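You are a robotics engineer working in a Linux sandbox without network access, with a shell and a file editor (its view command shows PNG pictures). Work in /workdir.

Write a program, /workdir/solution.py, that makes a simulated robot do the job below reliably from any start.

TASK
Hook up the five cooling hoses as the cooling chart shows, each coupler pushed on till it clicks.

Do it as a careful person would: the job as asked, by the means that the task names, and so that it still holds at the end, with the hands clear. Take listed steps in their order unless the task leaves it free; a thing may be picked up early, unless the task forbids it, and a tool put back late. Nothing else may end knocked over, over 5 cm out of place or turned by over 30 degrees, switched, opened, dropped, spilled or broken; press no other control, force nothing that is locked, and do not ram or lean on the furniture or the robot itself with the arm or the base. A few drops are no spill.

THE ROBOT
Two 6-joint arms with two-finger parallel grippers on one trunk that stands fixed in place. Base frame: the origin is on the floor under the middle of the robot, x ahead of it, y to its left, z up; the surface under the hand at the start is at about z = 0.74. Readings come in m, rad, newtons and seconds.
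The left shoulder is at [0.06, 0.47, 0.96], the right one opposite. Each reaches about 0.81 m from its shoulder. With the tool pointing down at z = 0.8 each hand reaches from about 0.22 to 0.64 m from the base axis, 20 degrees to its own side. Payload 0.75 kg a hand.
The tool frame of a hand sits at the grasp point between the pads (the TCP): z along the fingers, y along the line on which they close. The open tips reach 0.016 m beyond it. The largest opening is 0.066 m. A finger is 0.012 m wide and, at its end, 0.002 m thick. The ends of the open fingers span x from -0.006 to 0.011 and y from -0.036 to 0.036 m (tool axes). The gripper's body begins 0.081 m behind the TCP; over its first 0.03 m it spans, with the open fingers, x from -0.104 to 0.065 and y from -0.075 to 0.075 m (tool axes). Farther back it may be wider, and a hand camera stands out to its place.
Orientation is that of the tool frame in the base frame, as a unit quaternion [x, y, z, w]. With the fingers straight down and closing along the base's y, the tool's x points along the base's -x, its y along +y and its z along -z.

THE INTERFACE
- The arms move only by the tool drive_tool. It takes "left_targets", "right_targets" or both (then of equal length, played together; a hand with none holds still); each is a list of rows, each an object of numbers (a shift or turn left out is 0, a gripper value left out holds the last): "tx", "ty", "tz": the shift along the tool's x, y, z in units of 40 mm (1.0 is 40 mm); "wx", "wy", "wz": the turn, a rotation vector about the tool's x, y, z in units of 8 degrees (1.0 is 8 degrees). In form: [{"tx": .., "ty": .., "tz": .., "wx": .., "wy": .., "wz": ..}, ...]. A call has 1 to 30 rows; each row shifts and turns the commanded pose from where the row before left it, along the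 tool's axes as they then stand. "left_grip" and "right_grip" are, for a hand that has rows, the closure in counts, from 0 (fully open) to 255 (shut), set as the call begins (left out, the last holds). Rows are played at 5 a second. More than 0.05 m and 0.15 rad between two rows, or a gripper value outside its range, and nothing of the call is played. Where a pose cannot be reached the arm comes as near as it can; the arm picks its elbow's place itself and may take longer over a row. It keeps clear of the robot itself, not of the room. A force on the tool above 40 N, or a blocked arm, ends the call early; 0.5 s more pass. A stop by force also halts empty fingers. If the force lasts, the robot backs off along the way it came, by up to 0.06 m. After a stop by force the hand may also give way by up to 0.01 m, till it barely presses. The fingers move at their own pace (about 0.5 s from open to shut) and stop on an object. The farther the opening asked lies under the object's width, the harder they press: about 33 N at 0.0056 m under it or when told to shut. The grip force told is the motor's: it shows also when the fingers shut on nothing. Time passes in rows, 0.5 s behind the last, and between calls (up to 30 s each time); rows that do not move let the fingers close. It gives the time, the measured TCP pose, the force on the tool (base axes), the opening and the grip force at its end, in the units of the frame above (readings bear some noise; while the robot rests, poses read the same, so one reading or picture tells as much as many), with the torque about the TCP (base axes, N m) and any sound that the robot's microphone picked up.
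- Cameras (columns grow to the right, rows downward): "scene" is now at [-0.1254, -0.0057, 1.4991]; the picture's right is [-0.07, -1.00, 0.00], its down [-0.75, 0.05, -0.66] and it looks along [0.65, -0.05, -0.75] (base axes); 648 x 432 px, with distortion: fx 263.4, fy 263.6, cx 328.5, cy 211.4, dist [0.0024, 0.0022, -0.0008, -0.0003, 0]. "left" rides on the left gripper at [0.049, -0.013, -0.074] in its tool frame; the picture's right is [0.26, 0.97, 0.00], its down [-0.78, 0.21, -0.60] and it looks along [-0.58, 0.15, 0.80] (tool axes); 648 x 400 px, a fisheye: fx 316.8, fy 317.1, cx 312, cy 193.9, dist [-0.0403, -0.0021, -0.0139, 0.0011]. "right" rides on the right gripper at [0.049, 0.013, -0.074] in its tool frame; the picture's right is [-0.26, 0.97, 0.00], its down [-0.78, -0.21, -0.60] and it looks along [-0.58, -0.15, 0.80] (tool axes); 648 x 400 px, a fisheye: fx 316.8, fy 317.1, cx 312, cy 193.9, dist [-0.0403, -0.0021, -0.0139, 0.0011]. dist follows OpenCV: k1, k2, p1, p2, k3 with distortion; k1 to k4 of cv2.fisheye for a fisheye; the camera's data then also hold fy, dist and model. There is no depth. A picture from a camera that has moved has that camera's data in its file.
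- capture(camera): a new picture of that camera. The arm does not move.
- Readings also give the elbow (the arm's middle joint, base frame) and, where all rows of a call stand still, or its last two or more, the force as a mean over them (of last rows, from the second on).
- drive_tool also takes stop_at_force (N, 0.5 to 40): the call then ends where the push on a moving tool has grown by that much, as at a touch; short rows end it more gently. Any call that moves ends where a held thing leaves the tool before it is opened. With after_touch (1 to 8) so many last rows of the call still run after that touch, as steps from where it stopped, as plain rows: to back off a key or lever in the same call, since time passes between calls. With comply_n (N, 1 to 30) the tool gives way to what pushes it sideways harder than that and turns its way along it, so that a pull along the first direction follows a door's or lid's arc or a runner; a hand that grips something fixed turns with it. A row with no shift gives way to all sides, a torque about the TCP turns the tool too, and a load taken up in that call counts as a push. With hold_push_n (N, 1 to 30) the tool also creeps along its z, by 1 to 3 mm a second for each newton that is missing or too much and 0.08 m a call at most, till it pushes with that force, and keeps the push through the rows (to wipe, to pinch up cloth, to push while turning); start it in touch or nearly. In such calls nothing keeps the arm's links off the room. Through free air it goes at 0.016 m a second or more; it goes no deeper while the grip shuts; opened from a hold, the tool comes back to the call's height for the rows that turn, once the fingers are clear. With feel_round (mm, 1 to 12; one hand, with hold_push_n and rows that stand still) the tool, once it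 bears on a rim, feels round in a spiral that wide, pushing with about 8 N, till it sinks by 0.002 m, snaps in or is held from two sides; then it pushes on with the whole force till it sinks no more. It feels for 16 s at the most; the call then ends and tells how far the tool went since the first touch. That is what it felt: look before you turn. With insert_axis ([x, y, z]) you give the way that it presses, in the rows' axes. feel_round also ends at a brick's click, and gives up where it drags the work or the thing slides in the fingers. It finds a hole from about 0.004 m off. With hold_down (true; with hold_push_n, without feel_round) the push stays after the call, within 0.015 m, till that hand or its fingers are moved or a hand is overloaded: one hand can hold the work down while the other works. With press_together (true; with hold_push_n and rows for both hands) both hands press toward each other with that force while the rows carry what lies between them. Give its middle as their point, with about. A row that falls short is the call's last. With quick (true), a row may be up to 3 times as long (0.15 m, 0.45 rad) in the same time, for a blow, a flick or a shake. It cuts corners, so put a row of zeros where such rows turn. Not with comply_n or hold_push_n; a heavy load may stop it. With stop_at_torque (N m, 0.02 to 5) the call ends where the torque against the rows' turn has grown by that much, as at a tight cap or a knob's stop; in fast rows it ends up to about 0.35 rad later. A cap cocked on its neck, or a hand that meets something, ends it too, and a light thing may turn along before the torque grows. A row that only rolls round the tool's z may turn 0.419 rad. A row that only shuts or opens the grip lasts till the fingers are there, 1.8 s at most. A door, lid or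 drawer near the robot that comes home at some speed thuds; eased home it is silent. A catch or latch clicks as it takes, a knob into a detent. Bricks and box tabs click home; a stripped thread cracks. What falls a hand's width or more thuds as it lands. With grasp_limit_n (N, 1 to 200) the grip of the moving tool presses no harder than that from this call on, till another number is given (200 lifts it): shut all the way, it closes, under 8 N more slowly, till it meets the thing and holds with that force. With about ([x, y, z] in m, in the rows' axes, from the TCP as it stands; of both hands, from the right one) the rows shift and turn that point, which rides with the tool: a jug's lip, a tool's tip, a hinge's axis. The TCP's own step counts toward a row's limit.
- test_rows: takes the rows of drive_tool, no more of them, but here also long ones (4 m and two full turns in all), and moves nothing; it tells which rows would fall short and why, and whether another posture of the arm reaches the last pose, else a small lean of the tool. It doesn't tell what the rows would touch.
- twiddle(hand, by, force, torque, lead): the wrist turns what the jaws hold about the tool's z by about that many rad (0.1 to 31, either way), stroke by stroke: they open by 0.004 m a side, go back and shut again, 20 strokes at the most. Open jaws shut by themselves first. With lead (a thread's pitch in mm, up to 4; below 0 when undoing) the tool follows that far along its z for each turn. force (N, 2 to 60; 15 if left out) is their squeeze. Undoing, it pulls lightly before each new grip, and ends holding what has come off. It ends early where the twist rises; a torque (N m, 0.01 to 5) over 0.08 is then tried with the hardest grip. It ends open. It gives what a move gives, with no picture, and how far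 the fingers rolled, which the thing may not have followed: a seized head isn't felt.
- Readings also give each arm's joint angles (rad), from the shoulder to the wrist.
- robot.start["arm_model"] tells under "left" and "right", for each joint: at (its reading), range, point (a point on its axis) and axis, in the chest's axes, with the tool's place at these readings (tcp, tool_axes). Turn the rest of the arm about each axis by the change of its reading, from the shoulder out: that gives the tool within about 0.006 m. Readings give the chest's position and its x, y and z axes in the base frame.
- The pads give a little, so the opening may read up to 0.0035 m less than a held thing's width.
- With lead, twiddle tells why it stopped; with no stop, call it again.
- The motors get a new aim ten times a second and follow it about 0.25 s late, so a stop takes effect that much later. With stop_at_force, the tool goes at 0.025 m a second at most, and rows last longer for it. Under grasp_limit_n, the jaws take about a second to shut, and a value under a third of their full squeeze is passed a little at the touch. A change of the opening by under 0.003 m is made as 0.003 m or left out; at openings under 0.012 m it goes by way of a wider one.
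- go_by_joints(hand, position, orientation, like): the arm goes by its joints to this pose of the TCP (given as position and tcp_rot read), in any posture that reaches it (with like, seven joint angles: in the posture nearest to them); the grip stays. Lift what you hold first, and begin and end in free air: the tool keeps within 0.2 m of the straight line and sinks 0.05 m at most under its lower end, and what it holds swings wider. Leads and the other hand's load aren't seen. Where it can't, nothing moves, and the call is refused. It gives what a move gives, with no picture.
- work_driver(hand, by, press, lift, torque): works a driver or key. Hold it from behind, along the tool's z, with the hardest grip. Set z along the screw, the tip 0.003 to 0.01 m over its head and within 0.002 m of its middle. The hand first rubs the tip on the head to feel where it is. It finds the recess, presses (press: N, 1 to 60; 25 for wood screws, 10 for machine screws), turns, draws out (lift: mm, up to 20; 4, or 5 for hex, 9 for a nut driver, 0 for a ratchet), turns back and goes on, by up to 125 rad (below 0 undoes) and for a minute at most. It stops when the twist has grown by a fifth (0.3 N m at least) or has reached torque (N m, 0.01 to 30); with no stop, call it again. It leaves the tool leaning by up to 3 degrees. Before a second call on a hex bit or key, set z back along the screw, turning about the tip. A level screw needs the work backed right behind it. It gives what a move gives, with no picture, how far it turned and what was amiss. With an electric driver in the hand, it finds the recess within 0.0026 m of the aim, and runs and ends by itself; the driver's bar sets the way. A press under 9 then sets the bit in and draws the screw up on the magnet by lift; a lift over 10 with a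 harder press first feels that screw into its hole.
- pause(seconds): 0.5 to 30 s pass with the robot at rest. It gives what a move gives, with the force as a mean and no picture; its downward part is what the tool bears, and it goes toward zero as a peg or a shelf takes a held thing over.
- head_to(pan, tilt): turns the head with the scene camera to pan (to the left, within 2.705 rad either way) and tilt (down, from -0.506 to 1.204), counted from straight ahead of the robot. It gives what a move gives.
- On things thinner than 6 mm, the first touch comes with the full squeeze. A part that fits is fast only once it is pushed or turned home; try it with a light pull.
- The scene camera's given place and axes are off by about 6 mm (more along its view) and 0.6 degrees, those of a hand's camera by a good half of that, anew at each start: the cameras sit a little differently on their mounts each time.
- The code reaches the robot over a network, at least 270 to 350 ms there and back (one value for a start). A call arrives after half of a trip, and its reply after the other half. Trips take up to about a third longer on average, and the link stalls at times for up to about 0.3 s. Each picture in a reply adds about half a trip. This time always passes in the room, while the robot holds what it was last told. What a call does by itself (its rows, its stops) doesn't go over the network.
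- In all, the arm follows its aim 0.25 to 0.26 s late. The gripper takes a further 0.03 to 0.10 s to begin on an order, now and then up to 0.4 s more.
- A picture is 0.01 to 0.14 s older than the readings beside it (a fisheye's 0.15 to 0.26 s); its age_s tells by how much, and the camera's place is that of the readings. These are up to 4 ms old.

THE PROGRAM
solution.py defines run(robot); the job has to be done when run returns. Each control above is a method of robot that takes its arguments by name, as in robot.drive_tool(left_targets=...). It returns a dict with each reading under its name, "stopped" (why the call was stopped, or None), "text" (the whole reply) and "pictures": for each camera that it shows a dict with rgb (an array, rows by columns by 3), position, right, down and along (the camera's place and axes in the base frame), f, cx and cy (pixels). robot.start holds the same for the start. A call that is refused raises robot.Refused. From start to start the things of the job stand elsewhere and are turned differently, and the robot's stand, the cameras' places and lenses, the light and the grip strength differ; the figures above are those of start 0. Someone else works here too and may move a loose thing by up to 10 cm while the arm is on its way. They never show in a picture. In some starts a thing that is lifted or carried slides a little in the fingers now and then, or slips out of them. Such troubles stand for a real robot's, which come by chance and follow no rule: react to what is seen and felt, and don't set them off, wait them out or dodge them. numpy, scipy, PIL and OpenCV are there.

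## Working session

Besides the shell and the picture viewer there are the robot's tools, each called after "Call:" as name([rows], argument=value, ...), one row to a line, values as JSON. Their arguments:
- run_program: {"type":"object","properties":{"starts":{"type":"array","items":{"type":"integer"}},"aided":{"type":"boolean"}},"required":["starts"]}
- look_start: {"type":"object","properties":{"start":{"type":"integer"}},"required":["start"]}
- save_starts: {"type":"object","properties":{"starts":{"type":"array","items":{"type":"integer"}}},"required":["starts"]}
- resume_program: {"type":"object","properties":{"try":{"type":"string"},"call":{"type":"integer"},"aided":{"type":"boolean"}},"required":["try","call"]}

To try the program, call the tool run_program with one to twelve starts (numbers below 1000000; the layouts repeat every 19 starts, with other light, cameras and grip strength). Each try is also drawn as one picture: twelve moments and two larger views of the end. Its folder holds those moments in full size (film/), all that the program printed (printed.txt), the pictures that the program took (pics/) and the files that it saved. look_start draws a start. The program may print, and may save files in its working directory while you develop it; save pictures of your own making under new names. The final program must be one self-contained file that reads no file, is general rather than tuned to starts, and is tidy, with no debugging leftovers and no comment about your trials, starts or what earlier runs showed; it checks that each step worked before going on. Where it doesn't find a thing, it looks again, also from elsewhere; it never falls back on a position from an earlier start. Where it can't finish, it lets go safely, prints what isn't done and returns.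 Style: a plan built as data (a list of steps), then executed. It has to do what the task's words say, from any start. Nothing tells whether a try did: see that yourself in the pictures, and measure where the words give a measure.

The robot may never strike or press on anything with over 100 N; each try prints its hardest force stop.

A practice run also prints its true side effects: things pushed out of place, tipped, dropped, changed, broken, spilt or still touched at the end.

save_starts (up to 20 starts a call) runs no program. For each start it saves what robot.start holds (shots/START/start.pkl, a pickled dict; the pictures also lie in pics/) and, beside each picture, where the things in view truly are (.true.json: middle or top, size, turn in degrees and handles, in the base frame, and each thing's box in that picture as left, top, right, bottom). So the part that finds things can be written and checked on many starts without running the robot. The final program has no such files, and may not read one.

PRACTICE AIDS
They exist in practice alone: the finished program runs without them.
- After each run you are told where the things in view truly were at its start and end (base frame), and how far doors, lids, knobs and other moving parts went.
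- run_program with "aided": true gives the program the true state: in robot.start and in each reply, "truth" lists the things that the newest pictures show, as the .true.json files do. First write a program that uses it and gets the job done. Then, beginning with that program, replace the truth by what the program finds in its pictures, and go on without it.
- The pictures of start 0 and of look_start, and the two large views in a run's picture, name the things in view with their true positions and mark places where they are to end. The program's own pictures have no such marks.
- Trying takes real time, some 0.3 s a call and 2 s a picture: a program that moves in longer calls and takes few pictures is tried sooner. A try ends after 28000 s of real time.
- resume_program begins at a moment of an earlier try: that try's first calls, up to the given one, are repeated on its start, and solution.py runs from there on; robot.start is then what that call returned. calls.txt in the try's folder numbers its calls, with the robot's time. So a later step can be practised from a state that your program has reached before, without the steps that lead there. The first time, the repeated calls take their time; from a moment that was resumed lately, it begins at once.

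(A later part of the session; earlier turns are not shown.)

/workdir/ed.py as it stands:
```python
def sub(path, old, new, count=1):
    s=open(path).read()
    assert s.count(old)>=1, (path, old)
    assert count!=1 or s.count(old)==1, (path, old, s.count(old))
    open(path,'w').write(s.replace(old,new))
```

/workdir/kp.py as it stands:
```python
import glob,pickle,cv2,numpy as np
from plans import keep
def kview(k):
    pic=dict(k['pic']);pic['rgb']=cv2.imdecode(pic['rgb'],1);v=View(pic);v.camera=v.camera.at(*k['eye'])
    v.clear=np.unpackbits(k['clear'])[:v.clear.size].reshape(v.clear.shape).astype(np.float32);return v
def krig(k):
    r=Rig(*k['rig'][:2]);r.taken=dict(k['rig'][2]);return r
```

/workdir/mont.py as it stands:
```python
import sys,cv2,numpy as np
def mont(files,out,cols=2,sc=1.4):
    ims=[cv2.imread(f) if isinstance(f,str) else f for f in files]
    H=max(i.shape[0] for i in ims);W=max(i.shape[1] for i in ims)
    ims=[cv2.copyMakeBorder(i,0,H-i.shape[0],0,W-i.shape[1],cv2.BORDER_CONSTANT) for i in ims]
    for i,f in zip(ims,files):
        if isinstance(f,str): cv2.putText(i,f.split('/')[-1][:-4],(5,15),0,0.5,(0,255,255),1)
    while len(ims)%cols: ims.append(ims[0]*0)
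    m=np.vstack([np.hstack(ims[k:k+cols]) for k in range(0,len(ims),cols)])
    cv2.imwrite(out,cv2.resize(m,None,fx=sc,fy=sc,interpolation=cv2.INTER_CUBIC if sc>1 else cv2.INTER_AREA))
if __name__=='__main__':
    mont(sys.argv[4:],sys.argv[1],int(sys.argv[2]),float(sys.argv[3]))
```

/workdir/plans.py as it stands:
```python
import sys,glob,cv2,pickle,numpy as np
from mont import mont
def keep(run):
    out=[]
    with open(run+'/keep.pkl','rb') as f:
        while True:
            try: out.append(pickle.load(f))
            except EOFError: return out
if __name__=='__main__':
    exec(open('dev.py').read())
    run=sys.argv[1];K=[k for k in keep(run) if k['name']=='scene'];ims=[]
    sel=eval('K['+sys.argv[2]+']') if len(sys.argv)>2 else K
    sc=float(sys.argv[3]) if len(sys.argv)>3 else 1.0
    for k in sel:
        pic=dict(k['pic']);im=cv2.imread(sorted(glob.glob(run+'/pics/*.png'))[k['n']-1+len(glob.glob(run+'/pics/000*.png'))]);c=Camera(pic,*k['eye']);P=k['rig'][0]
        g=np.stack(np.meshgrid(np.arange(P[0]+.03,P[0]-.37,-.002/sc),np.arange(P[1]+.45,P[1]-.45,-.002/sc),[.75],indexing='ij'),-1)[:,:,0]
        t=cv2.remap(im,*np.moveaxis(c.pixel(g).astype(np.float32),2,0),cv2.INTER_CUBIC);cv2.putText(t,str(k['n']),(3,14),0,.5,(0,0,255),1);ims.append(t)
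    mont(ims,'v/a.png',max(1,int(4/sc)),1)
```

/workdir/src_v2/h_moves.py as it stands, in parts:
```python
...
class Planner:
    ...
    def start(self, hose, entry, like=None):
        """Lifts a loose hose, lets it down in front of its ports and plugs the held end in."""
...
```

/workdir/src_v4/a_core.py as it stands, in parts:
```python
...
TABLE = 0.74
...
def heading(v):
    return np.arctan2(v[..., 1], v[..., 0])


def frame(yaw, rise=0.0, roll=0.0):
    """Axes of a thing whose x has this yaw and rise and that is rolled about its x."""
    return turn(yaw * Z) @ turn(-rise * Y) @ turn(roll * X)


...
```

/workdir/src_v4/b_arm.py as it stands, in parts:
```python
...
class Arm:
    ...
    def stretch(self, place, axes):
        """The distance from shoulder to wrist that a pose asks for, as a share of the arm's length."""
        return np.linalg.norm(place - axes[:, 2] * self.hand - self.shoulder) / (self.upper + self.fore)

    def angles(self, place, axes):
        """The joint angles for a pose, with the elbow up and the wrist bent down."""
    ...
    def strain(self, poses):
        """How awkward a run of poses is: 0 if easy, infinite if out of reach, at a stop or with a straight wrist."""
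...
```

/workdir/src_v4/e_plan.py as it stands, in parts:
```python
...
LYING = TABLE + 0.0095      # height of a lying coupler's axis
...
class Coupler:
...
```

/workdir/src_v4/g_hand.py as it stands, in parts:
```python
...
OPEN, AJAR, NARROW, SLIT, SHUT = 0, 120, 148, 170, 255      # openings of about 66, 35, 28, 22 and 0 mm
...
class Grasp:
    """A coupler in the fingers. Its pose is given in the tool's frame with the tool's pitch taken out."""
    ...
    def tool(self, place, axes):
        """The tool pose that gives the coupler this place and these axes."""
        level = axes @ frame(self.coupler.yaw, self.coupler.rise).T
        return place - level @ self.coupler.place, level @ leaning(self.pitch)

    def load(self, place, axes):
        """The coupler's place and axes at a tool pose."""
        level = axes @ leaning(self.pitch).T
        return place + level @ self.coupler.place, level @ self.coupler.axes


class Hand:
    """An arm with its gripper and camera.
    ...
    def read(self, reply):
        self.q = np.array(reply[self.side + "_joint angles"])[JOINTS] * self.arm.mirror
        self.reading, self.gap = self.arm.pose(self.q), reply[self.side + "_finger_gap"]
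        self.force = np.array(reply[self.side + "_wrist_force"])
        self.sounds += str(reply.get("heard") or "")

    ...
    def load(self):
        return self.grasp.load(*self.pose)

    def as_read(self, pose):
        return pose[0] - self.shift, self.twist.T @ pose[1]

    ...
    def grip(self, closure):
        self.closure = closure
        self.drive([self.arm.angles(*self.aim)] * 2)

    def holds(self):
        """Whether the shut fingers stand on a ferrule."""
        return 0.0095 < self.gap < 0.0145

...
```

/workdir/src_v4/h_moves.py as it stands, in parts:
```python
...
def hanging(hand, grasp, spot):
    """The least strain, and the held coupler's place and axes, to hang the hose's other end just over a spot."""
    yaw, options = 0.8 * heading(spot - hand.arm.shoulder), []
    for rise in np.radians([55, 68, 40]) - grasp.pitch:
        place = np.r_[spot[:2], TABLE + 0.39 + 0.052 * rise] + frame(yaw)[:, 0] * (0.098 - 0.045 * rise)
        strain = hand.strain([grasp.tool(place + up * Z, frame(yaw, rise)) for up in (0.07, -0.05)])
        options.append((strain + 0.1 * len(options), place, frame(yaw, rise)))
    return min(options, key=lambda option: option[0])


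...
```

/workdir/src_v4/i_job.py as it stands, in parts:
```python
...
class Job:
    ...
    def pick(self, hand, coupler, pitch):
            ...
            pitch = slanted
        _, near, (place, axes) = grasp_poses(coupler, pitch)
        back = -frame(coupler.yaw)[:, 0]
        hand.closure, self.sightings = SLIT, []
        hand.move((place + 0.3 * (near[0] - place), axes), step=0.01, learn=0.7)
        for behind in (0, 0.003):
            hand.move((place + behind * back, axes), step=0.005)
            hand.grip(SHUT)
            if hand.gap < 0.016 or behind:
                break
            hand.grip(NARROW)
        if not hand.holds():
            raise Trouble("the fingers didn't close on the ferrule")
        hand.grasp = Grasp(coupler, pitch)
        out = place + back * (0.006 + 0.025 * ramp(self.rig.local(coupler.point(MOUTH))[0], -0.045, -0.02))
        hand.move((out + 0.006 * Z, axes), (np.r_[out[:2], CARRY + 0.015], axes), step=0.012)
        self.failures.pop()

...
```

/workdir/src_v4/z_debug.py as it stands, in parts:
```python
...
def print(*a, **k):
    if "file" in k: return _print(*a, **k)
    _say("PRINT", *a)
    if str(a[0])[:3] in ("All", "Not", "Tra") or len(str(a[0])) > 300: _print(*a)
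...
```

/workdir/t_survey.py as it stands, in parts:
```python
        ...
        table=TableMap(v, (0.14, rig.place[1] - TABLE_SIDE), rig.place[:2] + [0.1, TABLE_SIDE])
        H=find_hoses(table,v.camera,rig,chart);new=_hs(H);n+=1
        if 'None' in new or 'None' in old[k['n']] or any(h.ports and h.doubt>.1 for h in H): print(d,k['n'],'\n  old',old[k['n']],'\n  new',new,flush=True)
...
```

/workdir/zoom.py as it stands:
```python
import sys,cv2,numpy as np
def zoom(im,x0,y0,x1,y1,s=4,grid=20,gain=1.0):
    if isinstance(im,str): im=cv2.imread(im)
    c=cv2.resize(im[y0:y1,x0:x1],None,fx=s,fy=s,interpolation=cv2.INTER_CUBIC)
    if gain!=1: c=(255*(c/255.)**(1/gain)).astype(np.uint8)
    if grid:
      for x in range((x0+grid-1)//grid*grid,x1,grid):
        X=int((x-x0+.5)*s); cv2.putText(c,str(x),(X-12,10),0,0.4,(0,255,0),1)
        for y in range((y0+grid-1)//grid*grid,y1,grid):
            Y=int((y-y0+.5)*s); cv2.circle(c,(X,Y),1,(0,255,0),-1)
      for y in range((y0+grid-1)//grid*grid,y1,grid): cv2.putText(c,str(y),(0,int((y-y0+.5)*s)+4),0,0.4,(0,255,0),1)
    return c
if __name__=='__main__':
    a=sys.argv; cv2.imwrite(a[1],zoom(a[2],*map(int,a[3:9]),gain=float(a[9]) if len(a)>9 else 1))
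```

View /workdir/v/m.png

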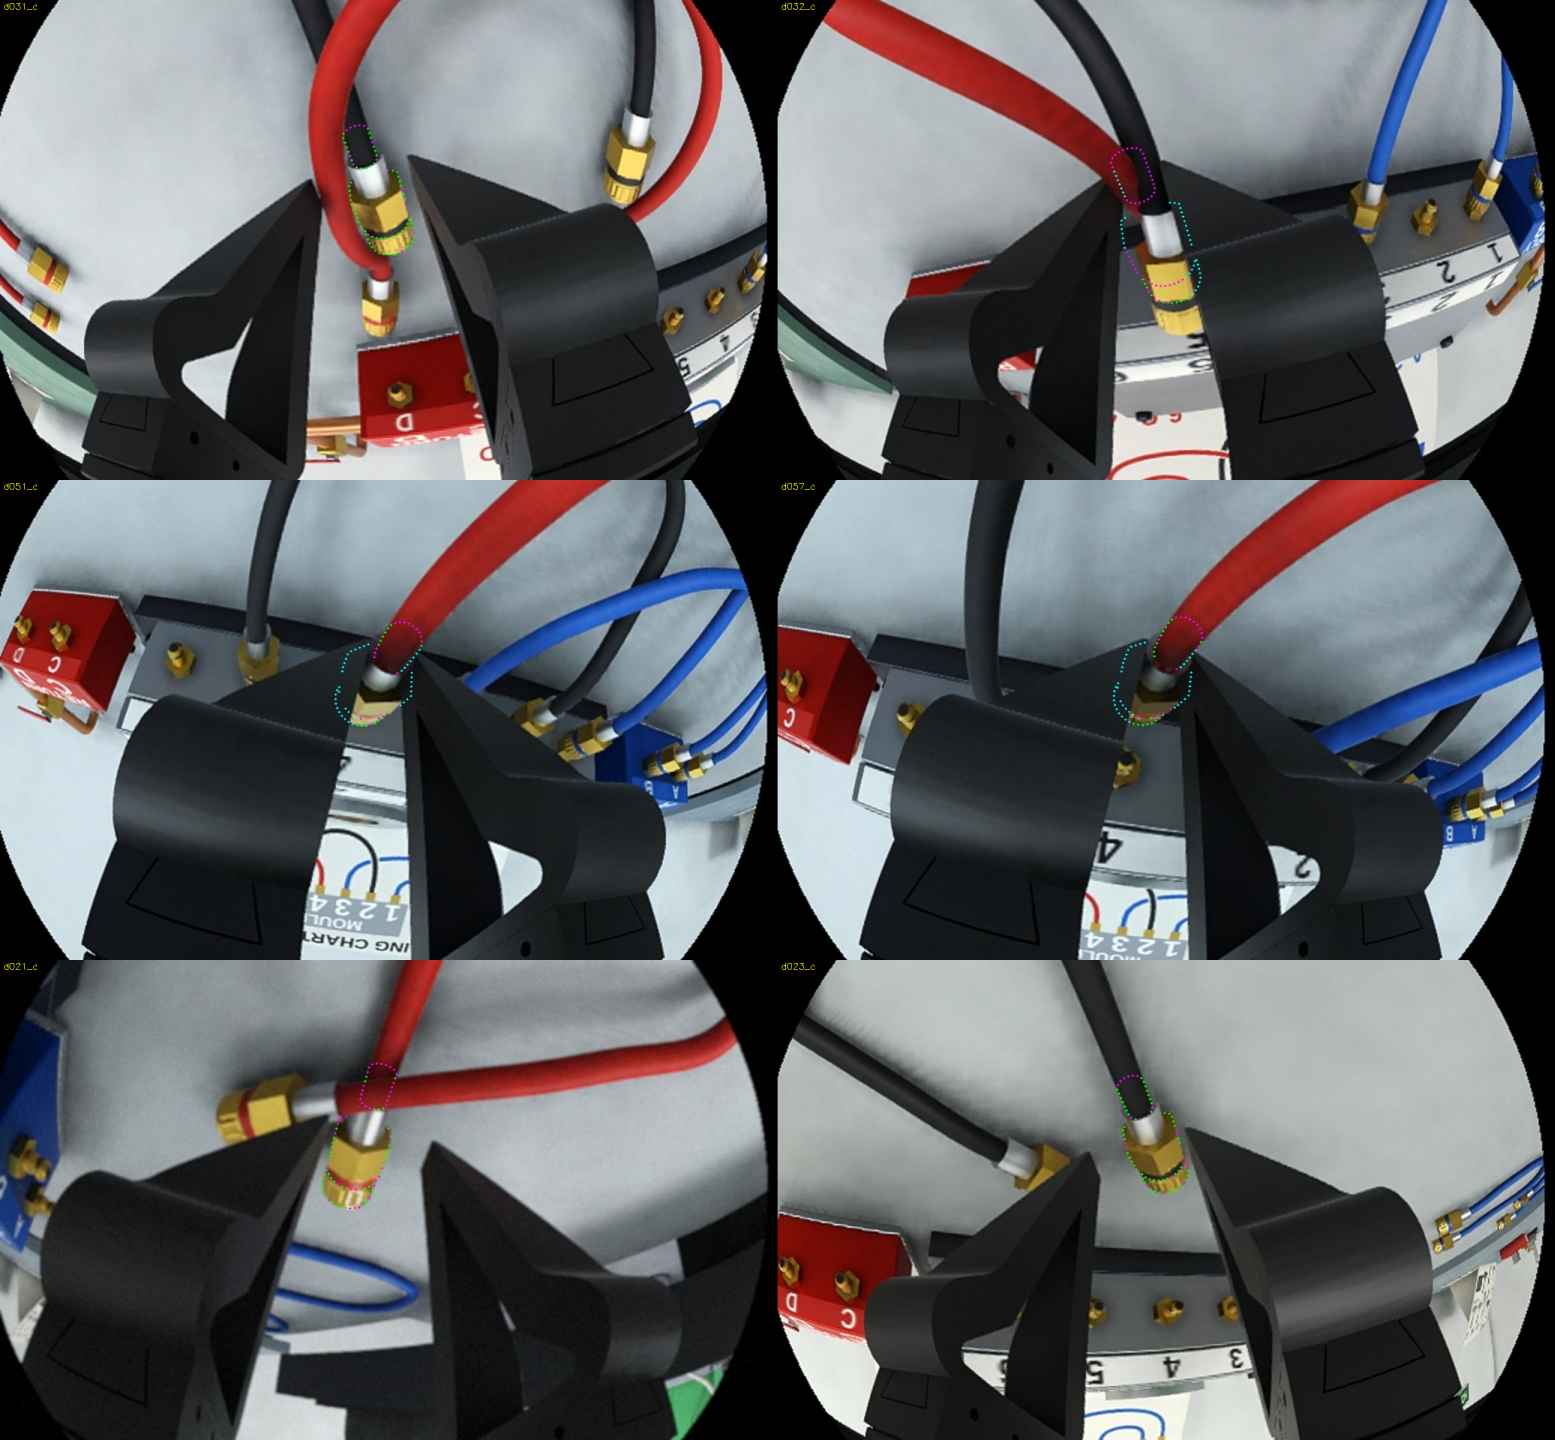

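```bash
cd /workdir && grep -h "picked gap" runs/02[0-37]_start*/dbg.txt runs/026*/dbg.txt | awk '{print $NF}' | sort -n | uniq -c; grep -E "picked gap 0.01[2-4]" runs/02[0-37]_start*/dbg.txt; grep -h "   move\|press" runs/02[367]_start*/dbg.txt | grep -oE " 0\.01[0-4][0-9]* " | sort -n | uniq -c | tr '\n' ' '; cat t_plan.py | head -40
```

```text
      1 0.0101
      1 0.0106
     22 0.0107
     95 0.0108
    273 0.0109
    136 0.011
     25 0.0111
      3 0.0112
      1 0.0113
      1 0.0121
      1 0.0135
runs/027_start46/dbg.txt:[73 166s p14] picked gap 0.0121
runs/027_start53/dbg.txt:[203 368s p31] picked gap 0.0135
      2  0.0105      487  0.0107     1128  0.0108     3441  0.0109     1878  0.011      916  0.0111       14  0.0112        1  0.0121        6  0.0135  exec(open('dev.py').read())
import time,sys
z=open('src/z_debug.py').read();exec(z[z.index('def _e(e)'):z.index('def _planner')]);exec(z[z.index('def _ms('):z.index('def _hide')])
class R:
    def __init__(s,st): s.start=st
chart=[(1,'A','3'),(1,'B','1'),(3,'2','5'),(2,'4','D'),(2,'6','C')]
def apart(h,o): return np.linalg.norm(h.points()[:, None, :2] - o.points()[:, :2], axis=-1).min()
LAY=pickle.load(open('lay19.pkl','rb'))
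def bez(A,B,k):
    u=np.linspace(0,1,50)[:,None]
    return (1-u)**3*A.point(TAIL)+3*u*(1-u)**2*A.point(-k)+3*u*u*(1-u)*B.point(-k)+u**3*B.point(TAIL)
def lies_under(table,h,o): return float(apart(h,o)<.006 and h.n<o.n) if h.colour!=o.colour else .3*(apart(h,o)<.006)
def mk(rig,hands,H,shifts):
    global find_hoses,TableMap
    find_hoses=lambda *a:H;TableMap=lambda *a:None;rig.hide_in=lambda v:None
    class J: pass
    j=J();j.rig,j.chart,j.hands,j.failures,j.shifts=rig,chart,hands,[],shifts;j.camera=None
    return Planner(j,j)
rng=np.random.default_rng(int(sys.argv[2]) if len(sys.argv)>2 else 0)
for s in eval(sys.argv[1]):
    S=pickle.load(open(f'shots/{s}/start.pkl','rb'));hands=[Hand(R(S),side) for side in SIDES]
    T,rp=LAY[s];rig=Rig(rp,0.);H=[]
    for i in range(0,15,3):
        k=COLOURS[T[i]['name'].split()[0]]
        A,B=[Coupler(k,np.r_[c['centre'][:2],LYING],wrap(np.radians(c['yaw']+90))) for c in T[i+1:i+3]]
        for c in (A,B):
            if (c.place-T[i]['centre'])@c.axes[:,0]<0: c.yaw=wrap(c.yaw+np.pi)
        h=Hose(k,[A,B],bez(A,B,.25));h.n=T[i]['centre'][2]-1;H.append(h)
    print('==',s,rig.place[:2].round(3),_hs(H))
    n=0;out=[]
    for e in [(0,'','')]:
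        shifts=[]
        while len(rig.taken)<10 and n<30:
            n+=1;t=time.time();p=mk(rig,hands,H,shifts)
            m=p.next_move()
            if m.hand is None: print('NO MOVE');n=99;break
            c=m.steps[0][1];h=[h for h in H if any(x is c for x in h.ends)][0];last=m.steps[-1];H.remove(h)
            if '-v' in sys.argv: print(' ',e[1]+e[2],_ms(m),round(time.time()-t,1))
            other=m.steps[2][1] if len(m.steps)==4 else [x for x in h.ends if x is not c][0]
            if len(m.steps)==4 and last[0]=='plug':
```

```bash
cd /workdir && cat > /tmp/t5.py <<'EOF'
exec(open('dev.py').read());exec(open('kp.py').read().split('keep\n')[1])
from plans import keep
class R:
    def __init__(s,st): s.start=st
S=pickle.load(open('shots/13/start.pkl','rb'));hand=Hand(R(S),'left')
k=[k for k in keep('runs/027_start51') if k['name']=='scene' and k['n']==45][0]
hand.shift,hand.twist=k['hands'][0]
spot=np.array([.426,-.032,LYING])
for pitch,rise0 in ((15,0),(18.9,3.9),(15,3.9)):
    g=Grasp(Coupler(2,spot,0,rise=np.radians(rise0)),np.radians(pitch))
    yaw=0.8*heading(spot-hand.arm.shoulder)
    for rise in np.radians([55,68,40])-g.pitch:
        place = np.r_[spot[:2], TABLE + 0.39 + 0.052 * rise] + frame(yaw)[:, 0] * (0.098 - 0.045 * rise)
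        ps=[g.tool(place + up * Z, frame(yaw, rise)) for up in (0.07, -0.05)]
        print(pitch,round(np.degrees(rise)),hand.strain(ps),[round(hand.arm.stretch(*hand.as_read(p)),3) for p in ps],[hand.angles(p).round(2) for p in ps])
EOF
python3 /tmp/t5.py
```

```text
15 40 inf [np.float64(1.04), np.float64(0.93)] [array([-0.98,  0.7 ,  0.2 ,  0.21,  1.32, -0.26]), array([-0.98,  0.5 ,  0.95,  0.28,  0.79, -0.41])]
15 53 1.2397781773204857 [np.float64(0.969), np.float64(0.862)] [array([-1.  ,  0.47,  0.7 ,  0.35,  0.85, -0.4 ]), array([-1.  ,  0.37,  1.26,  0.66,  0.44, -0.77])]
15 25 inf [np.float64(1.13), np.float64(1.02)] [array([-0.96,  0.71,  0.2 ,  0.12,  1.56, -0.23]), array([-0.96,  0.86,  0.2 ,  0.12,  1.41, -0.25])]
18.9 36 inf [np.float64(1.063), np.float64(0.953)] [array([-0.98,  0.7 ,  0.2 ,  0.18,  1.38, -0.25]), array([-0.98,  0.56,  0.81,  0.23,  0.92, -0.35])]
18.9 49 inf [np.float64(0.989), np.float64(0.881)] [array([-1.  ,  0.57,  0.49,  0.29,  1.02, -0.33]), array([-1.  ,  0.4 ,  1.18,  0.5 ,  0.53, -0.62])]
18.9 21 inf [np.float64(1.154), np.float64(1.045)] [array([-0.95,  0.72,  0.2 ,  0.1 ,  1.62, -0.23]), array([-0.95,  0.87,  0.2 ,  0.1 ,  1.47, -0.24])]
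15 40 inf [np.float64(1.063), np.float64(0.952)] [array([-0.98,  0.7 ,  0.2 ,  0.18,  1.39, -0.25]), array([-0.98,  0.55,  0.82,  0.23,  0.92, -0.36])]
15 53 inf [np.float64(0.99), np.float64(0.881)] [array([-1.  ,  0.56,  0.49,  0.29,  1.03, -0.33]), array([-1.  ,  0.4 ,  1.18,  0.5 ,  0.53, -0.62])]
15 25 inf [np.float64(1.153), np.float64(1.043)] [array([-0.95,  0.71,  0.2 ,  0.1 ,  1.62, -0.23]), array([-0.95,  0.86,  0.2 ,  0.1 ,  1.47, -0.24])]
```

```bash
cd /workdir && cat > /tmp/e2.py <<'EOF'
from ed import sub
sub('src/g_hand.py','return 0.0095 < self.gap < 0.0145','return 0.0095 < self.gap < 0.012')
sub('src/g_hand.py','"""Whether the shut fingers stand on a ferrule."""','"""Whether the shut fingers stand on a ferrule and on nothing else."""')
sub('src/i_job.py','''            if hand.gap < 0.016 or behind:
                break
            hand.grip(NARROW)
        if not hand.holds():
''','''            if hand.holds():
                break
            hand.grip(NARROW)
        else:
''')
sub('src/h_moves.py','''    for rise in np.radians([55, 68, 40]) - grasp.pitch:
        place = np.r_[spot[:2], TABLE + 0.39 + 0.052 * rise] + frame(yaw)[:, 0] * (0.098 - 0.045 * rise)
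        strain = hand.strain([grasp.tool(place + up * Z, frame(yaw, rise)) for up in (0.07, -0.05)])
        options.append((strain + 0.1 * len(options), place, frame(yaw, rise)))
    return min(options, key=lambda option: option[0])
''','''    for rise in np.radians([55, 68, 40]) - grasp.pitch + grasp.coupler.rise:
        place = np.r_[spot[:2], TABLE + 0.39 + 0.052 * rise] + frame(yaw)[:, 0] * (0.098 - 0.045 * rise)
        poses = [grasp.tool(place + up * Z, frame(yaw, rise)) for up in (0.07, -0.05)]
        unease = abs(hand.arm.stretch(*poses[0]) - 0.85)
        options.append((unease, hand.strain(poses) + 0.1 * len(options), place, frame(yaw, rise)))
    return min(options, key=lambda option: (option[1], option[0]))[1:]
''')
EOF
python3 /tmp/e2.py && ./build.sh && sed -i 's/j.camera=None/j.camera=None;j.sightings=[]/' t_plan.py && sed -i 's/rig,chart);new/rig,chart,[]);new/' t_survey.py && timeout 400 python3 t_plan.py "[0,13]" | cut -c1-250; rm -rf runs/025_start{20,23,27,28,29,30,32,33,36,37}
```

```text
1779 solution.py
== 0 [0.559 0.096] b[(389,465,20),(428,364,20)] b[(395,153,31),(470,43,24)] k[(453,-175,31),(509,-268,31)] r[(370,297,36),(437,212,36)] r[(367,15,68),(393,-49,-6)]
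   12 6r20:24.9 Cr20:0.0 [b-5>46:22.1] [k-27>-8:17.3] 2l20:12.3 5l20:0.3 4l20:9.7 Dr20:0.5 3l20:2.2 Al20:0.3 Bl15:3.8 1l20:0.6
== 13 [0.559 0.096] b[(418,451,-20),(381,349,-20)] b[(431,149,-6),(417,42,-6)] k[(508,-234,-33),(474,-296,-18)] r[(390,200,-15),(372,109,-11)] r[(457,-44,27),(507,-140,27)]
   12 [r1>46:29.2] 3l20:25.0 Al20:0.2 [k-33>-8:20.5] 2l20:11.4 5l20:0.3 Bl15:12.4 1l20:0.5 6r20:8.0 Cr20:0.0 4l15:8.7 Dr20:0.4
```

Call:
run_program(starts=[45,47,54,55,56,57,59,62,63,65,67,71], aided=true)

```text
start 45: the program ran to its end; ended at 789 s after 448 calls; force stops 0; side effects: none; picture: runs/028_start45/film.png
truly, at the start (base frame, m): blue hose middle [0.433, 0.334, 0.746]; blue hose coupler middle [0.559, 0.329, 0.75], turned -117.0 degrees; blue hose coupler middle [0.509, 0.233, 0.75], turned -117.0 degrees; blue hose middle [0.396, -0.18, 0.746]; blue hose coupler middle [0.513, -0.133, 0.75], turned -94.0 degrees; blue hose coupler middle [0.507, -0.241, 0.75], turned -94.0 degrees; black hose middle [0.328, -0.327, 0.746]; black hose coupler middle [0.433, -0.257, 0.75], turned -82.0 degrees; black hose coupler middle [0.449, -0.364, 0.75], turned -82.0 degrees; red hose middle [0.375, 0.0, 0.746]; red hose coupler middle [0.449, 0.102, 0.75], turned -61.0 degrees; red hose coupler middle [0.501, 0.007, 0.75], turned -61.0 degrees; red hose middle [0.286, -0.141, 0.749]; red hose coupler middle [0.398, -0.106, 0.75], turned -102.0 degrees; red hose coupler middle [0.4, -0.2, 0.751], turned -95.0 degrees
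truly, at the end (base frame, m): blue hose middle [0.412, 0.076, 0.772]; blue hose coupler middle [0.526, 0.125, 0.785], turned -90.0 degrees; blue hose coupler middle [0.526, 0.025, 0.786], turned -91.0 degrees; blue hose middle [0.427, 0.049, 0.765]; blue hose coupler middle [0.525, 0.175, 0.785], turned -89.0 degrees; blue hose coupler middle [0.526, -0.075, 0.785], turned -91.0 degrees; black hose middle [0.416, -0.1, 0.766]; black hose coupler middle [0.526, -0.025, 0.785], turned -90.0 degrees; black hose coupler middle [0.526, -0.175, 0.785], turned -89.0 degrees; red hose middle [0.412, -0.276, 0.774]; red hose coupler middle [0.525, -0.225, 0.786], turned -89.0 degrees; red hose coupler middle [0.526, -0.325, 0.785], turned -90.0 degrees; red hose middle [0.425, -0.249, 0.77]; red hose coupler middle [0.526, -0.125, 0.785], turned -89.0 degrees; red hose coupler middle [0.524, -0.375, 0.785], turned -91.0 degrees
All five hoses are hooked up as the chart shows.

start 47: the program ran to its end; ended at 870 s after 472 calls; force stops 0; side effects: none; picture: runs/028_start47/film.png
truly, at the start (base frame, m): blue hose middle [0.364, 0.36, 0.746]; blue hose coupler middle [0.488, 0.384, 0.75], turned -104.0 degrees; blue hose coupler middle [0.462, 0.28, 0.75], turned -104.0 degrees; blue hose middle [0.291, -0.135, 0.749]; blue hose coupler middle [0.409, -0.102, 0.75], turned -100.0 degrees; blue hose coupler middle [0.4, -0.201, 0.75], turned -98.0 degrees; black hose middle [0.306, -0.371, 0.746]; black hose coupler middle [0.431, -0.355, 0.75], turned -108.0 degrees; black hose coupler middle [0.398, -0.457, 0.75], turned -108.0 degrees; red hose middle [0.326, 0.106, 0.746]; red hose coupler middle [0.435, 0.17, 0.75], turned -85.0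 degrees; red hose coupler middle [0.444, 0.062, 0.75], turned -85.0 degrees; red hose middle [0.274, -0.198, 0.746]; red hose coupler middle [0.392, -0.154, 0.75], turned -95.0 degrees; red hose coupler middle [0.383, -0.262, 0.75], turned -95.0 degrees
truly, at the end (base frame, m): blue hose middle [0.361, 0.127, 0.775]; blue hose coupler middle [0.475, 0.175, 0.786], turned -90.0 degrees; blue hose coupler middle [0.475, 0.075, 0.786], turned -92.0 degrees; blue hose middle [0.376, 0.099, 0.771]; blue hose coupler middle [0.476, 0.225, 0.785], turned -89.0 degrees; blue hose coupler middle [0.476, -0.025, 0.785], turned -91.0 degrees; black hose middle [0.365, -0.051, 0.766]; black hose coupler middle [0.476, 0.025, 0.785], turned -90.0 degrees; black hose coupler middle [0.476, -0.125, 0.785], turned -89.0 degrees; red hose middle [0.363, -0.227, 0.771]; red hose coupler middle [0.475, -0.175, 0.786], turned -89.0 degrees; red hose coupler middle [0.476, -0.275, 0.785], turned -89.0 degrees; red hose middle [0.377, -0.2, 0.765]; red hose coupler middle [0.476, -0.075, 0.785], turned -88.0 degrees; red hose coupler middle [0.476, -0.325, 0.785], turned -91.0 degrees
All five hoses are hooked up as the chart shows.

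start 54: the program ran to its end; ended at 881 s after 486 calls; force stops 0; side effects: none; picture: runs/028_start54/film.png
truly, at the start (base frame, m): blue hose middle [0.391, 0.296, 0.749]; blue hose coupler middle [0.499, 0.353, 0.75], turned -90.0 degrees; blue hose coupler middle [0.512, 0.256, 0.75], turned -85.0 degrees; blue hose middle [0.336, 0.205, 0.751]; blue hose coupler middle [0.426, 0.325, 0.753], turned -58.0 degrees; blue hose coupler middle [0.458, 0.14, 0.75], turned -88.0 degrees; black hose middle [0.315, -0.098, 0.746]; black hose coupler middle [0.438, -0.053, 0.75], turned -99.0 degrees; black hose coupler middle [0.421, -0.159, 0.75], turned -99.0 degrees; red hose middle [0.305, 0.241, 0.749]; red hose coupler middle [0.413, 0.297, 0.75], turned -89.0 degrees; red hose coupler middle [0.424, 0.193, 0.75], turned -90.0 degrees; red hose middle [0.256, 0.052, 0.745]; red hose coupler middle [0.381, 0.071, 0.75], turned -106.0 degrees; red hose coupler middle [0.35, -0.032, 0.75], turned -107.0 degrees
truly, at the end (base frame, m): blue hose middle [0.412, 0.276, 0.771]; blue hose coupler middle [0.526, 0.325, 0.785], turned -90.0 degrees; blue hose coupler middle [0.526, 0.225, 0.785], turned -90.0 degrees; blue hose middle [0.427, 0.25, 0.765]; blue hose coupler middle [0.526, 0.375, 0.785], turned -89.0 degrees; blue hose coupler middle [0.526, 0.125, 0.785], turned -91.0 degrees; black hose middle [0.416, 0.092, 0.767]; black hose coupler middle [0.526, 0.175, 0.785], turned -90.0 degrees; black hose coupler middle [0.526, 0.025, 0.785], turned -90.0 degrees; red hose middle [0.425, -0.05, 0.772]; red hose coupler middle [0.525, 0.075, 0.785], turned -89.0 degrees; red hose coupler middle [0.526, -0.175, 0.785],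 turned -91.0 degrees; red hose middle [0.412, -0.078, 0.776]; red hose coupler middle [0.525, -0.025, 0.786], turned -89.0 degrees; red hose coupler middle [0.525, -0.125, 0.786], turned -89.0 degrees
All five hoses are hooked up as the chart shows.

start 55: the program ran to its end; ended at 722 s after 424 calls; force stops 0; side effects: none; picture: runs/028_start55/film.png
truly, at the start (base frame, m): blue hose middle [0.385, 0.279, 0.746]; blue hose coupler middle [0.508, 0.308, 0.75], turned -102.0 degrees; blue hose coupler middle [0.486, 0.203, 0.75], turned -102.0 degrees; blue hose middle [0.38, -0.157, 0.746]; blue hose coupler middle [0.459, -0.057, 0.75], turned -63.0 degrees; blue hose coupler middle [0.506, -0.154, 0.75], turned -64.0 degrees; black hose middle [0.307, -0.414, 0.746]; black hose coupler middle [0.425, -0.369, 0.75], turned -94.0 degrees; black hose coupler middle [0.417, -0.477, 0.75], turned -94.0 degrees; red hose middle [0.299, 0.069, 0.746]; red hose coupler middle [0.42, 0.104, 0.75], turned -99.0 degrees; red hose coupler middle [0.403, -0.003, 0.75], turned -99.0 degrees; red hose middle [0.28, -0.191, 0.749]; red hose coupler middle [0.398, -0.138, 0.751], turned -88.0 degrees; red hose coupler middle [0.391, -0.239, 0.75], turned -87.0 degrees
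truly, at the end (base frame, m): blue hose middle [0.412, 0.077, 0.774]; blue hose coupler middle [0.526, 0.125, 0.786], turned -90.0 degrees; blue hose coupler middle [0.526, 0.025, 0.786], turned -91.0 degrees; blue hose middle [0.426, 0.049, 0.771]; blue hose coupler middle [0.526, 0.175, 0.785], turned -88.0 degrees; blue hose coupler middle [0.526, -0.075, 0.785], turned -90.0 degrees; black hose middle [0.416, -0.098, 0.763]; black hose coupler middle [0.525, -0.025, 0.785], turned -90.0 degrees; black hose coupler middle [0.526, -0.175, 0.785], turned -90.0 degrees; red hose middle [0.425, -0.25, 0.775]; red hose coupler middle [0.526, -0.125, 0.786], turned -90.0 degrees; red hose coupler middle [0.526, -0.375, 0.785], turned -90.0 degrees; red hose middle [0.414, -0.275, 0.766]; red hose coupler middle [0.526, -0.225, 0.785], turned -90.0 degrees; red hose coupler middle [0.525, -0.325, 0.785], turned -90.0 degrees
All five hoses are hooked up as the chart shows.

start 56: the program ran to its end; ended at 886 s after 481 calls; force stops 0; side effects: none; picture: runs/028_start56/film.png
truly, at the start (base frame, m): blue hose middle [0.289, 0.359, 0.746]; blue hose coupler middle [0.415, 0.363, 0.75], turned -113.0 degrees; blue hose coupler middle [0.373, 0.264, 0.75], turned -113.0 degrees; blue hose middle [0.306, -0.082, 0.746]; blue hose coupler middle [0.429, -0.035, 0.75], turned -92.0 degrees; blue hose coupler middle [0.411, -0.143, 0.75], turned -90.0 degrees; black hose middle [0.288, -0.342, 0.746]; black hose coupler middle [0.39, -0.267, 0.75], turned -79.0 degrees; black hose coupler middle [0.411, -0.372, 0.75], turned -79.0 degrees; red hose middle [0.305, 0.082, 0.746]; red hose coupler middle [0.385, 0.18, 0.75], turned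 -65.0 degrees; red hose coupler middle [0.431, 0.082, 0.75], turned -65.0 degrees; red hose middle [0.294, -0.064, 0.749]; red hose coupler middle [0.395, 0.005, 0.75], turned -81.0 degrees; red hose coupler middle [0.416, -0.083, 0.75], turned -75.0 degrees
truly, at the end (base frame, m): blue hose middle [0.376, 0.15, 0.77]; blue hose coupler middle [0.475, 0.275, 0.785], turned -89.0 degrees; blue hose coupler middle [0.475, 0.026, 0.785], turned -92.0 degrees; blue hose middle [0.362, 0.178, 0.774]; blue hose coupler middle [0.476, 0.225, 0.785], turned -90.0 degrees; blue hose coupler middle [0.476, 0.125, 0.785], turned -91.0 degrees; black hose middle [0.366, 0.0, 0.764]; black hose coupler middle [0.476, 0.075, 0.785], turned -90.0 degrees; black hose coupler middle [0.476, -0.075, 0.785], turned -90.0 degrees; red hose middle [0.364, -0.175, 0.766]; red hose coupler middle [0.476, -0.125, 0.785], turned -90.0 degrees; red hose coupler middle [0.475, -0.225, 0.785], turned -89.0 degrees; red hose middle [0.375, -0.15, 0.777]; red hose coupler middle [0.476, -0.025, 0.786], turned -89.0 degrees; red hose coupler middle [0.475, -0.275, 0.786], turned -90.0 degrees
All five hoses are hooked up as the chart shows.

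start 57: the program ran to its end; ended at 816 s after 458 calls; force stops 1, the hardest at 40 N; side effects: none; picture: runs/028_start57/film.png
truly, at the start (base frame, m): blue hose middle [0.302, 0.374, 0.746]; blue hose coupler middle [0.389, 0.465, 0.75], turned -69.0 degrees; blue hose coupler middle [0.428, 0.364, 0.75], turned -69.0 degrees; blue hose middle [0.334, 0.041, 0.746]; blue hose coupler middle [0.395, 0.153, 0.75], turned -58.0 degrees; blue hose coupler middle [0.47, 0.044, 0.75], turned -66.0 degrees; black hose middle [0.383, -0.28, 0.746]; black hose coupler middle [0.453, -0.175, 0.75], turned -59.0 degrees; black hose coupler middle [0.509, -0.267, 0.75], turned -59.0 degrees; red hose middle [0.313, 0.184, 0.746]; red hose coupler middle [0.37, 0.297, 0.75], turned -53.0 degrees; red hose coupler middle [0.437, 0.212, 0.75], turned -54.0 degrees; red hose middle [0.296, -0.068, 0.751]; red hose coupler middle [0.367, 0.015, 0.751], turned 158.0 degrees; red hose coupler middle [0.393, -0.048, 0.75], turned 83.0 degrees
truly, at the end (base frame, m): blue hose middle [0.425, 0.251, 0.776]; blue hose coupler middle [0.525, 0.375, 0.785], turned -90.0 degrees; blue hose coupler middle [0.526, 0.126, 0.786], turned -91.0 degrees; blue hose middle [0.414, 0.275, 0.765]; blue hose coupler middle [0.526, 0.325, 0.785], turned -90.0 degrees; blue hose coupler middle [0.526, 0.225, 0.785], turned -90.0 degrees; black hose middle [0.415, 0.1, 0.765]; black hose coupler middle [0.525, 0.175, 0.785], turned -90.0 degrees; black hose coupler middle [0.526, 0.025, 0.786], turned -90.0 degrees; red hose middle [0.425, -0.05, 0.779]; red hose coupler middle [0.526, 0.075, 0.785], turned -90.0 degrees; red hose coupler middle [0.525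, -0.175, 0.786], turned -91.0 degrees; red hose middle [0.413, -0.076, 0.77]; red hose coupler middle [0.526, -0.125, 0.785], turned 91.0 degrees; red hose coupler middle [0.526, -0.025, 0.785], turned 91.0 degrees
All five hoses are hooked up as the chart shows.

start 59: the program ran to its end; ended at 806 s after 449 calls; force stops 1, the hardest at 40 N; side effects: none; picture: runs/028_start59/film.png
truly, at the start (base frame, m): blue hose middle [0.323, 0.318, 0.746]; blue hose coupler middle [0.449, 0.319, 0.75], turned -115.0 degrees; blue hose coupler middle [0.404, 0.221, 0.75], turned -115.0 degrees; blue hose middle [0.327, -0.02, 0.749]; blue hose coupler middle [0.446, -0.014, 0.75], turned -113.0 degrees; blue hose coupler middle [0.427, -0.09, 0.75], turned -102.0 degrees; black hose middle [0.337, -0.364, 0.746]; black hose coupler middle [0.458, -0.33, 0.75], turned -99.0 degrees; black hose coupler middle [0.44, -0.436, 0.75], turned -99.0 degrees; red hose middle [0.358, -0.006, 0.746]; red hose coupler middle [0.466, 0.058, 0.75], turned -84.0 degrees; red hose coupler middle [0.477, -0.049, 0.75], turned -84.0 degrees; red hose middle [0.378, -0.179, 0.746]; red hose coupler middle [0.504, -0.173, 0.75], turned -113.0 degrees; red hose coupler middle [0.463, -0.272, 0.75], turned -113.0 degrees
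truly, at the end (base frame, m): blue hose middle [0.426, 0.099, 0.772]; blue hose coupler middle [0.526, 0.225, 0.785], turned -89.0 degrees; blue hose coupler middle [0.526, -0.025, 0.785], turned -91.0 degrees; blue hose middle [0.412, 0.128, 0.774]; blue hose coupler middle [0.526, 0.175, 0.786], turned -90.0 degrees; blue hose coupler middle [0.526, 0.075, 0.785], turned -91.0 degrees; black hose middle [0.416, -0.05, 0.765]; black hose coupler middle [0.526, 0.025, 0.785], turned -89.0 degrees; black hose coupler middle [0.526, -0.125, 0.785], turned -89.0 degrees; red hose middle [0.414, -0.226, 0.764]; red hose coupler middle [0.526, -0.175, 0.785], turned -89.0 degrees; red hose coupler middle [0.525, -0.275, 0.785], turned -90.0 degrees; red hose middle [0.424, -0.199, 0.775]; red hose coupler middle [0.526, -0.075, 0.786], turned -89.0 degrees; red hose coupler middle [0.523, -0.325, 0.785], turned -91.0 degrees
All five hoses are hooked up as the chart shows.

start 62: the program ran to its end; ended at 879 s after 482 calls; force stops 0; side effects: none; picture: runs/028_start62/film.png
truly, at the start (base frame, m): blue hose middle [0.411, 0.326, 0.746]; blue hose coupler middle [0.537, 0.307, 0.75], turned -124.0 degrees; blue hose coupler middle [0.477, 0.217, 0.75], turned -124.0 degrees; blue hose middle [0.37, -0.109, 0.746]; blue hose coupler middle [0.497, -0.093, 0.75], turned -109.0 degrees; blue hose coupler middle [0.461, -0.195, 0.75], turned -107.0 degrees; black hose middle [0.283, -0.32, 0.746]; black hose coupler middle [0.408, -0.303, 0.75], turned -107.0 degrees; black hose coupler middle [0.376, -0.406, 0.75], turned -107.0 degrees; red hose middle [0.313, 0.094, 0.746]; red hose coupler middle [0.423, 0.157, 0.75], turned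 -86.0 degrees; red hose coupler middle [0.431, 0.049, 0.75], turned -86.0 degrees; red hose middle [0.322, -0.174, 0.749]; red hose coupler middle [0.445, -0.143, 0.75], turned -101.0 degrees; red hose coupler middle [0.423, -0.249, 0.75], turned -102.0 degrees
truly, at the end (base frame, m): blue hose middle [0.424, 0.101, 0.779]; blue hose coupler middle [0.525, 0.225, 0.785], turned -90.0 degrees; blue hose coupler middle [0.525, -0.024, 0.786], turned -91.0 degrees; blue hose middle [0.413, 0.124, 0.768]; blue hose coupler middle [0.526, 0.175, 0.785], turned -90.0 degrees; blue hose coupler middle [0.526, 0.075, 0.786], turned -90.0 degrees; black hose middle [0.415, -0.05, 0.767]; black hose coupler middle [0.525, 0.025, 0.786], turned -91.0 degrees; black hose coupler middle [0.526, -0.125, 0.785], turned -89.0 degrees; red hose middle [0.425, -0.201, 0.776]; red hose coupler middle [0.526, -0.075, 0.786], turned -89.0 degrees; red hose coupler middle [0.526, -0.325, 0.785], turned -90.0 degrees; red hose middle [0.413, -0.224, 0.766]; red hose coupler middle [0.525, -0.175, 0.785], turned -90.0 degrees; red hose coupler middle [0.525, -0.275, 0.785], turned -89.0 degrees
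All five hoses are hooked up as the chart shows.

start 63: the program ran to its end; ended at 774 s after 439 calls; force stops 0; side effects: none; picture: runs/028_start63/film.png
truly, at the start (base frame, m): blue hose middle [0.263, 0.192, 0.749]; blue hose coupler middle [0.375, 0.247, 0.75], turned -87.0 degrees; blue hose coupler middle [0.38, 0.154, 0.751], turned -84.0 degrees; blue hose middle [0.357, -0.083, 0.75]; blue hose coupler middle [0.447, 0.001, 0.75], turned -75.0 degrees; blue hose coupler middle [0.486, -0.1, 0.75], turned -74.0 degrees; black hose middle [0.365, -0.392, 0.746]; black hose coupler middle [0.458, -0.305, 0.75], turned -72.0 degrees; black hose coupler middle [0.491, -0.408, 0.75], turned -72.0 degrees; red hose middle [0.359, 0.175, 0.746]; red hose coupler middle [0.483, 0.204, 0.75], turned -102.0 degrees; red hose coupler middle [0.459, 0.099, 0.75], turned -100.0 degrees; red hose middle [0.368, -0.093, 0.746]; red hose coupler middle [0.494, -0.046, 0.75], turned -91.0 degrees; red hose coupler middle [0.468, -0.16, 0.75], turned -93.0 degrees
truly, at the end (base frame, m): blue hose middle [0.425, 0.099, 0.774]; blue hose coupler middle [0.526, 0.225, 0.785], turned -89.0 degrees; blue hose coupler middle [0.526, -0.025, 0.785], turned -91.0 degrees; blue hose middle [0.411, 0.127, 0.777]; blue hose coupler middle [0.526, 0.175, 0.786], turned -90.0 degrees; blue hose coupler middle [0.526, 0.075, 0.786], turned -91.0 degrees; black hose middle [0.415, -0.05, 0.766]; black hose coupler middle [0.525, 0.025, 0.786], turned -90.0 degrees; black hose coupler middle [0.526, -0.125, 0.785], turned -90.0 degrees; red hose middle [0.425, -0.2, 0.775]; red hose coupler middle [0.526, -0.075, 0.785], turned -90.0 degrees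; red hose coupler middle [0.526, -0.325, 0.785], turned -90.0 degrees; red hose middle [0.413, -0.225, 0.766]; red hose coupler middle [0.525, -0.175, 0.785], turned -90.0 degrees; red hose coupler middle [0.526, -0.275, 0.785], turned -90.0 degrees
All five hoses are hooked up as the chart shows.

start 65: the program ran to its end; ended at 1031 s after 527 calls; force stops 1, the hardest at 40 N; side effects: none; picture: runs/028_start65/film.png
truly, at the start (base frame, m): blue hose middle [0.4, 0.4, 0.746]; blue hose coupler middle [0.515, 0.453, 0.75], turned -91.0 degrees; blue hose coupler middle [0.514, 0.345, 0.75], turned -91.0 degrees; blue hose middle [0.398, 0.052, 0.746]; blue hose coupler middle [0.51, 0.112, 0.75], turned -87.0 degrees; blue hose coupler middle [0.515, 0.004, 0.75], turned -87.0 degrees; black hose middle [0.38, -0.164, 0.746]; black hose coupler middle [0.498, -0.112, 0.75], turned -90.0 degrees; black hose coupler middle [0.491, -0.219, 0.75], turned -91.0 degrees; red hose middle [0.377, 0.232, 0.746]; red hose coupler middle [0.49, 0.288, 0.75], turned -89.0 degrees; red hose coupler middle [0.492, 0.18, 0.75], turned -89.0 degrees; red hose middle [0.372, -0.151, 0.749]; red hose coupler middle [0.453, -0.061, 0.75], turned -69.0 degrees; red hose coupler middle [0.503, -0.155, 0.75], turned -70.0 degrees
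truly, at the end (base frame, m): blue hose middle [0.426, 0.199, 0.771]; blue hose coupler middle [0.525, 0.325, 0.785], turned -88.0 degrees; blue hose coupler middle [0.525, 0.076, 0.785], turned -91.0 degrees; blue hose middle [0.412, 0.227, 0.775]; blue hose coupler middle [0.525, 0.275, 0.786], turned -90.0 degrees; blue hose coupler middle [0.526, 0.175, 0.786], turned -91.0 degrees; black hose middle [0.416, 0.051, 0.764]; black hose coupler middle [0.526, 0.125, 0.785], turned -90.0 degrees; black hose coupler middle [0.526, -0.025, 0.785], turned -90.0 degrees; red hose middle [0.426, -0.1, 0.771]; red hose coupler middle [0.525, 0.025, 0.785], turned -89.0 degrees; red hose coupler middle [0.526, -0.225, 0.785], turned -91.0 degrees; red hose middle [0.412, -0.128, 0.775]; red hose coupler middle [0.526, -0.075, 0.785], turned -90.0 degrees; red hose coupler middle [0.526, -0.175, 0.785], turned -89.0 degrees
All five hoses are hooked up as the chart shows.

start 67: the program ran to its end; ended at 956 s after 518 calls; force stops 0; side effects: none; picture: runs/028_start67/film.png
truly, at the start (base frame, m): blue hose middle [0.347, 0.234, 0.746]; blue hose coupler middle [0.452, 0.305, 0.75], turned -81.0 degrees; blue hose coupler middle [0.468, 0.198, 0.75], turned -81.0 degrees; blue hose middle [0.399, 0.043, 0.746]; blue hose coupler middle [0.514, 0.096, 0.75], turned -91.0 degrees; blue hose coupler middle [0.512, -0.012, 0.75], turned -91.0 degrees; black hose middle [0.442, -0.319, 0.746]; black hose coupler middle [0.565, -0.289, 0.75], turned -102.0 degrees; black hose coupler middle [0.544, -0.395, 0.75], turned -102.0 degrees; red hose middle [0.273, 0.095, 0.749]; red hose coupler middle [0.369, 0.166, 0.75], turned -83.0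 degrees; red hose coupler middle [0.401, 0.069, 0.751], turned -80.0 degrees; red hose middle [0.377, -0.124, 0.746]; red hose coupler middle [0.494, -0.075, 0.75], turned -92.0 degrees; red hose coupler middle [0.489, -0.183, 0.75], turned -92.0 degrees
truly, at the end (base frame, m): blue hose middle [0.425, 0.199, 0.772]; blue hose coupler middle [0.525, 0.324, 0.785], turned -88.0 degrees; blue hose coupler middle [0.525, 0.075, 0.785], turned -91.0 degrees; blue hose middle [0.412, 0.227, 0.775]; blue hose coupler middle [0.525, 0.275, 0.786], turned -90.0 degrees; blue hose coupler middle [0.526, 0.175, 0.785], turned -91.0 degrees; black hose middle [0.416, 0.05, 0.764]; black hose coupler middle [0.525, 0.125, 0.785], turned -90.0 degrees; black hose coupler middle [0.526, -0.025, 0.785], turned -90.0 degrees; red hose middle [0.412, -0.125, 0.774]; red hose coupler middle [0.526, -0.075, 0.786], turned -90.0 degrees; red hose coupler middle [0.526, -0.175, 0.785], turned -89.0 degrees; red hose middle [0.425, -0.1, 0.772]; red hose coupler middle [0.525, 0.024, 0.786], turned -88.0 degrees; red hose coupler middle [0.526, -0.224, 0.785], turned -92.0 degrees
All five hoses are hooked up as the chart shows.

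start 71: the program ran to its end; ended at 995 s after 532 calls; force stops 0; side effects: none; picture: runs/028_start71/film.png
truly, at the start (base frame, m): blue hose middle [0.373, 0.421, 0.746]; blue hose coupler middle [0.5, 0.418, 0.75], turned -117.0 degrees; blue hose coupler middle [0.451, 0.322, 0.75], turned -117.0 degrees; blue hose middle [0.356, 0.048, 0.746]; blue hose coupler middle [0.469, 0.105, 0.75], turned -89.0 degrees; blue hose coupler middle [0.472, -0.004, 0.75], turned -89.0 degrees; black hose middle [0.367, -0.308, 0.746]; black hose coupler middle [0.468, -0.233, 0.75], turned -79.0 degrees; black hose coupler middle [0.489, -0.339, 0.75], turned -79.0 degrees; red hose middle [0.332, 0.205, 0.746]; red hose coupler middle [0.44, 0.27, 0.75], turned -84.0 degrees; red hose coupler middle [0.451, 0.163, 0.75], turned -84.0 degrees; red hose middle [0.365, -0.114, 0.746]; red hose coupler middle [0.485, -0.075, 0.75], turned -98.0 degrees; red hose coupler middle [0.471, -0.182, 0.75], turned -98.0 degrees
truly, at the end (base frame, m): blue hose middle [0.426, 0.2, 0.77]; blue hose coupler middle [0.526, 0.325, 0.785], turned -89.0 degrees; blue hose coupler middle [0.526, 0.075, 0.785], turned -91.0 degrees; blue hose middle [0.412, 0.228, 0.774]; blue hose coupler middle [0.526, 0.275, 0.786], turned -90.0 degrees; blue hose coupler middle [0.526, 0.175, 0.786], turned -91.0 degrees; black hose middle [0.416, 0.051, 0.765]; black hose coupler middle [0.526, 0.125, 0.785], turned -91.0 degrees; black hose coupler middle [0.526, -0.025, 0.785], turned -91.0 degrees; red hose middle [0.412, -0.128, 0.775]; red hose coupler middle [0.526, -0.075, 0.785], turned -90.0 degrees; red hose coupler middle [0.526, -0.175, 0.785],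 turned -90.0 degrees; red hose middle [0.426, -0.099, 0.772]; red hose coupler middle [0.526, 0.025, 0.785], turned -89.0 degrees; red hose coupler middle [0.526, -0.225, 0.785], turned -91.0 degrees
All five hoses are hooked up as the chart shows.
```

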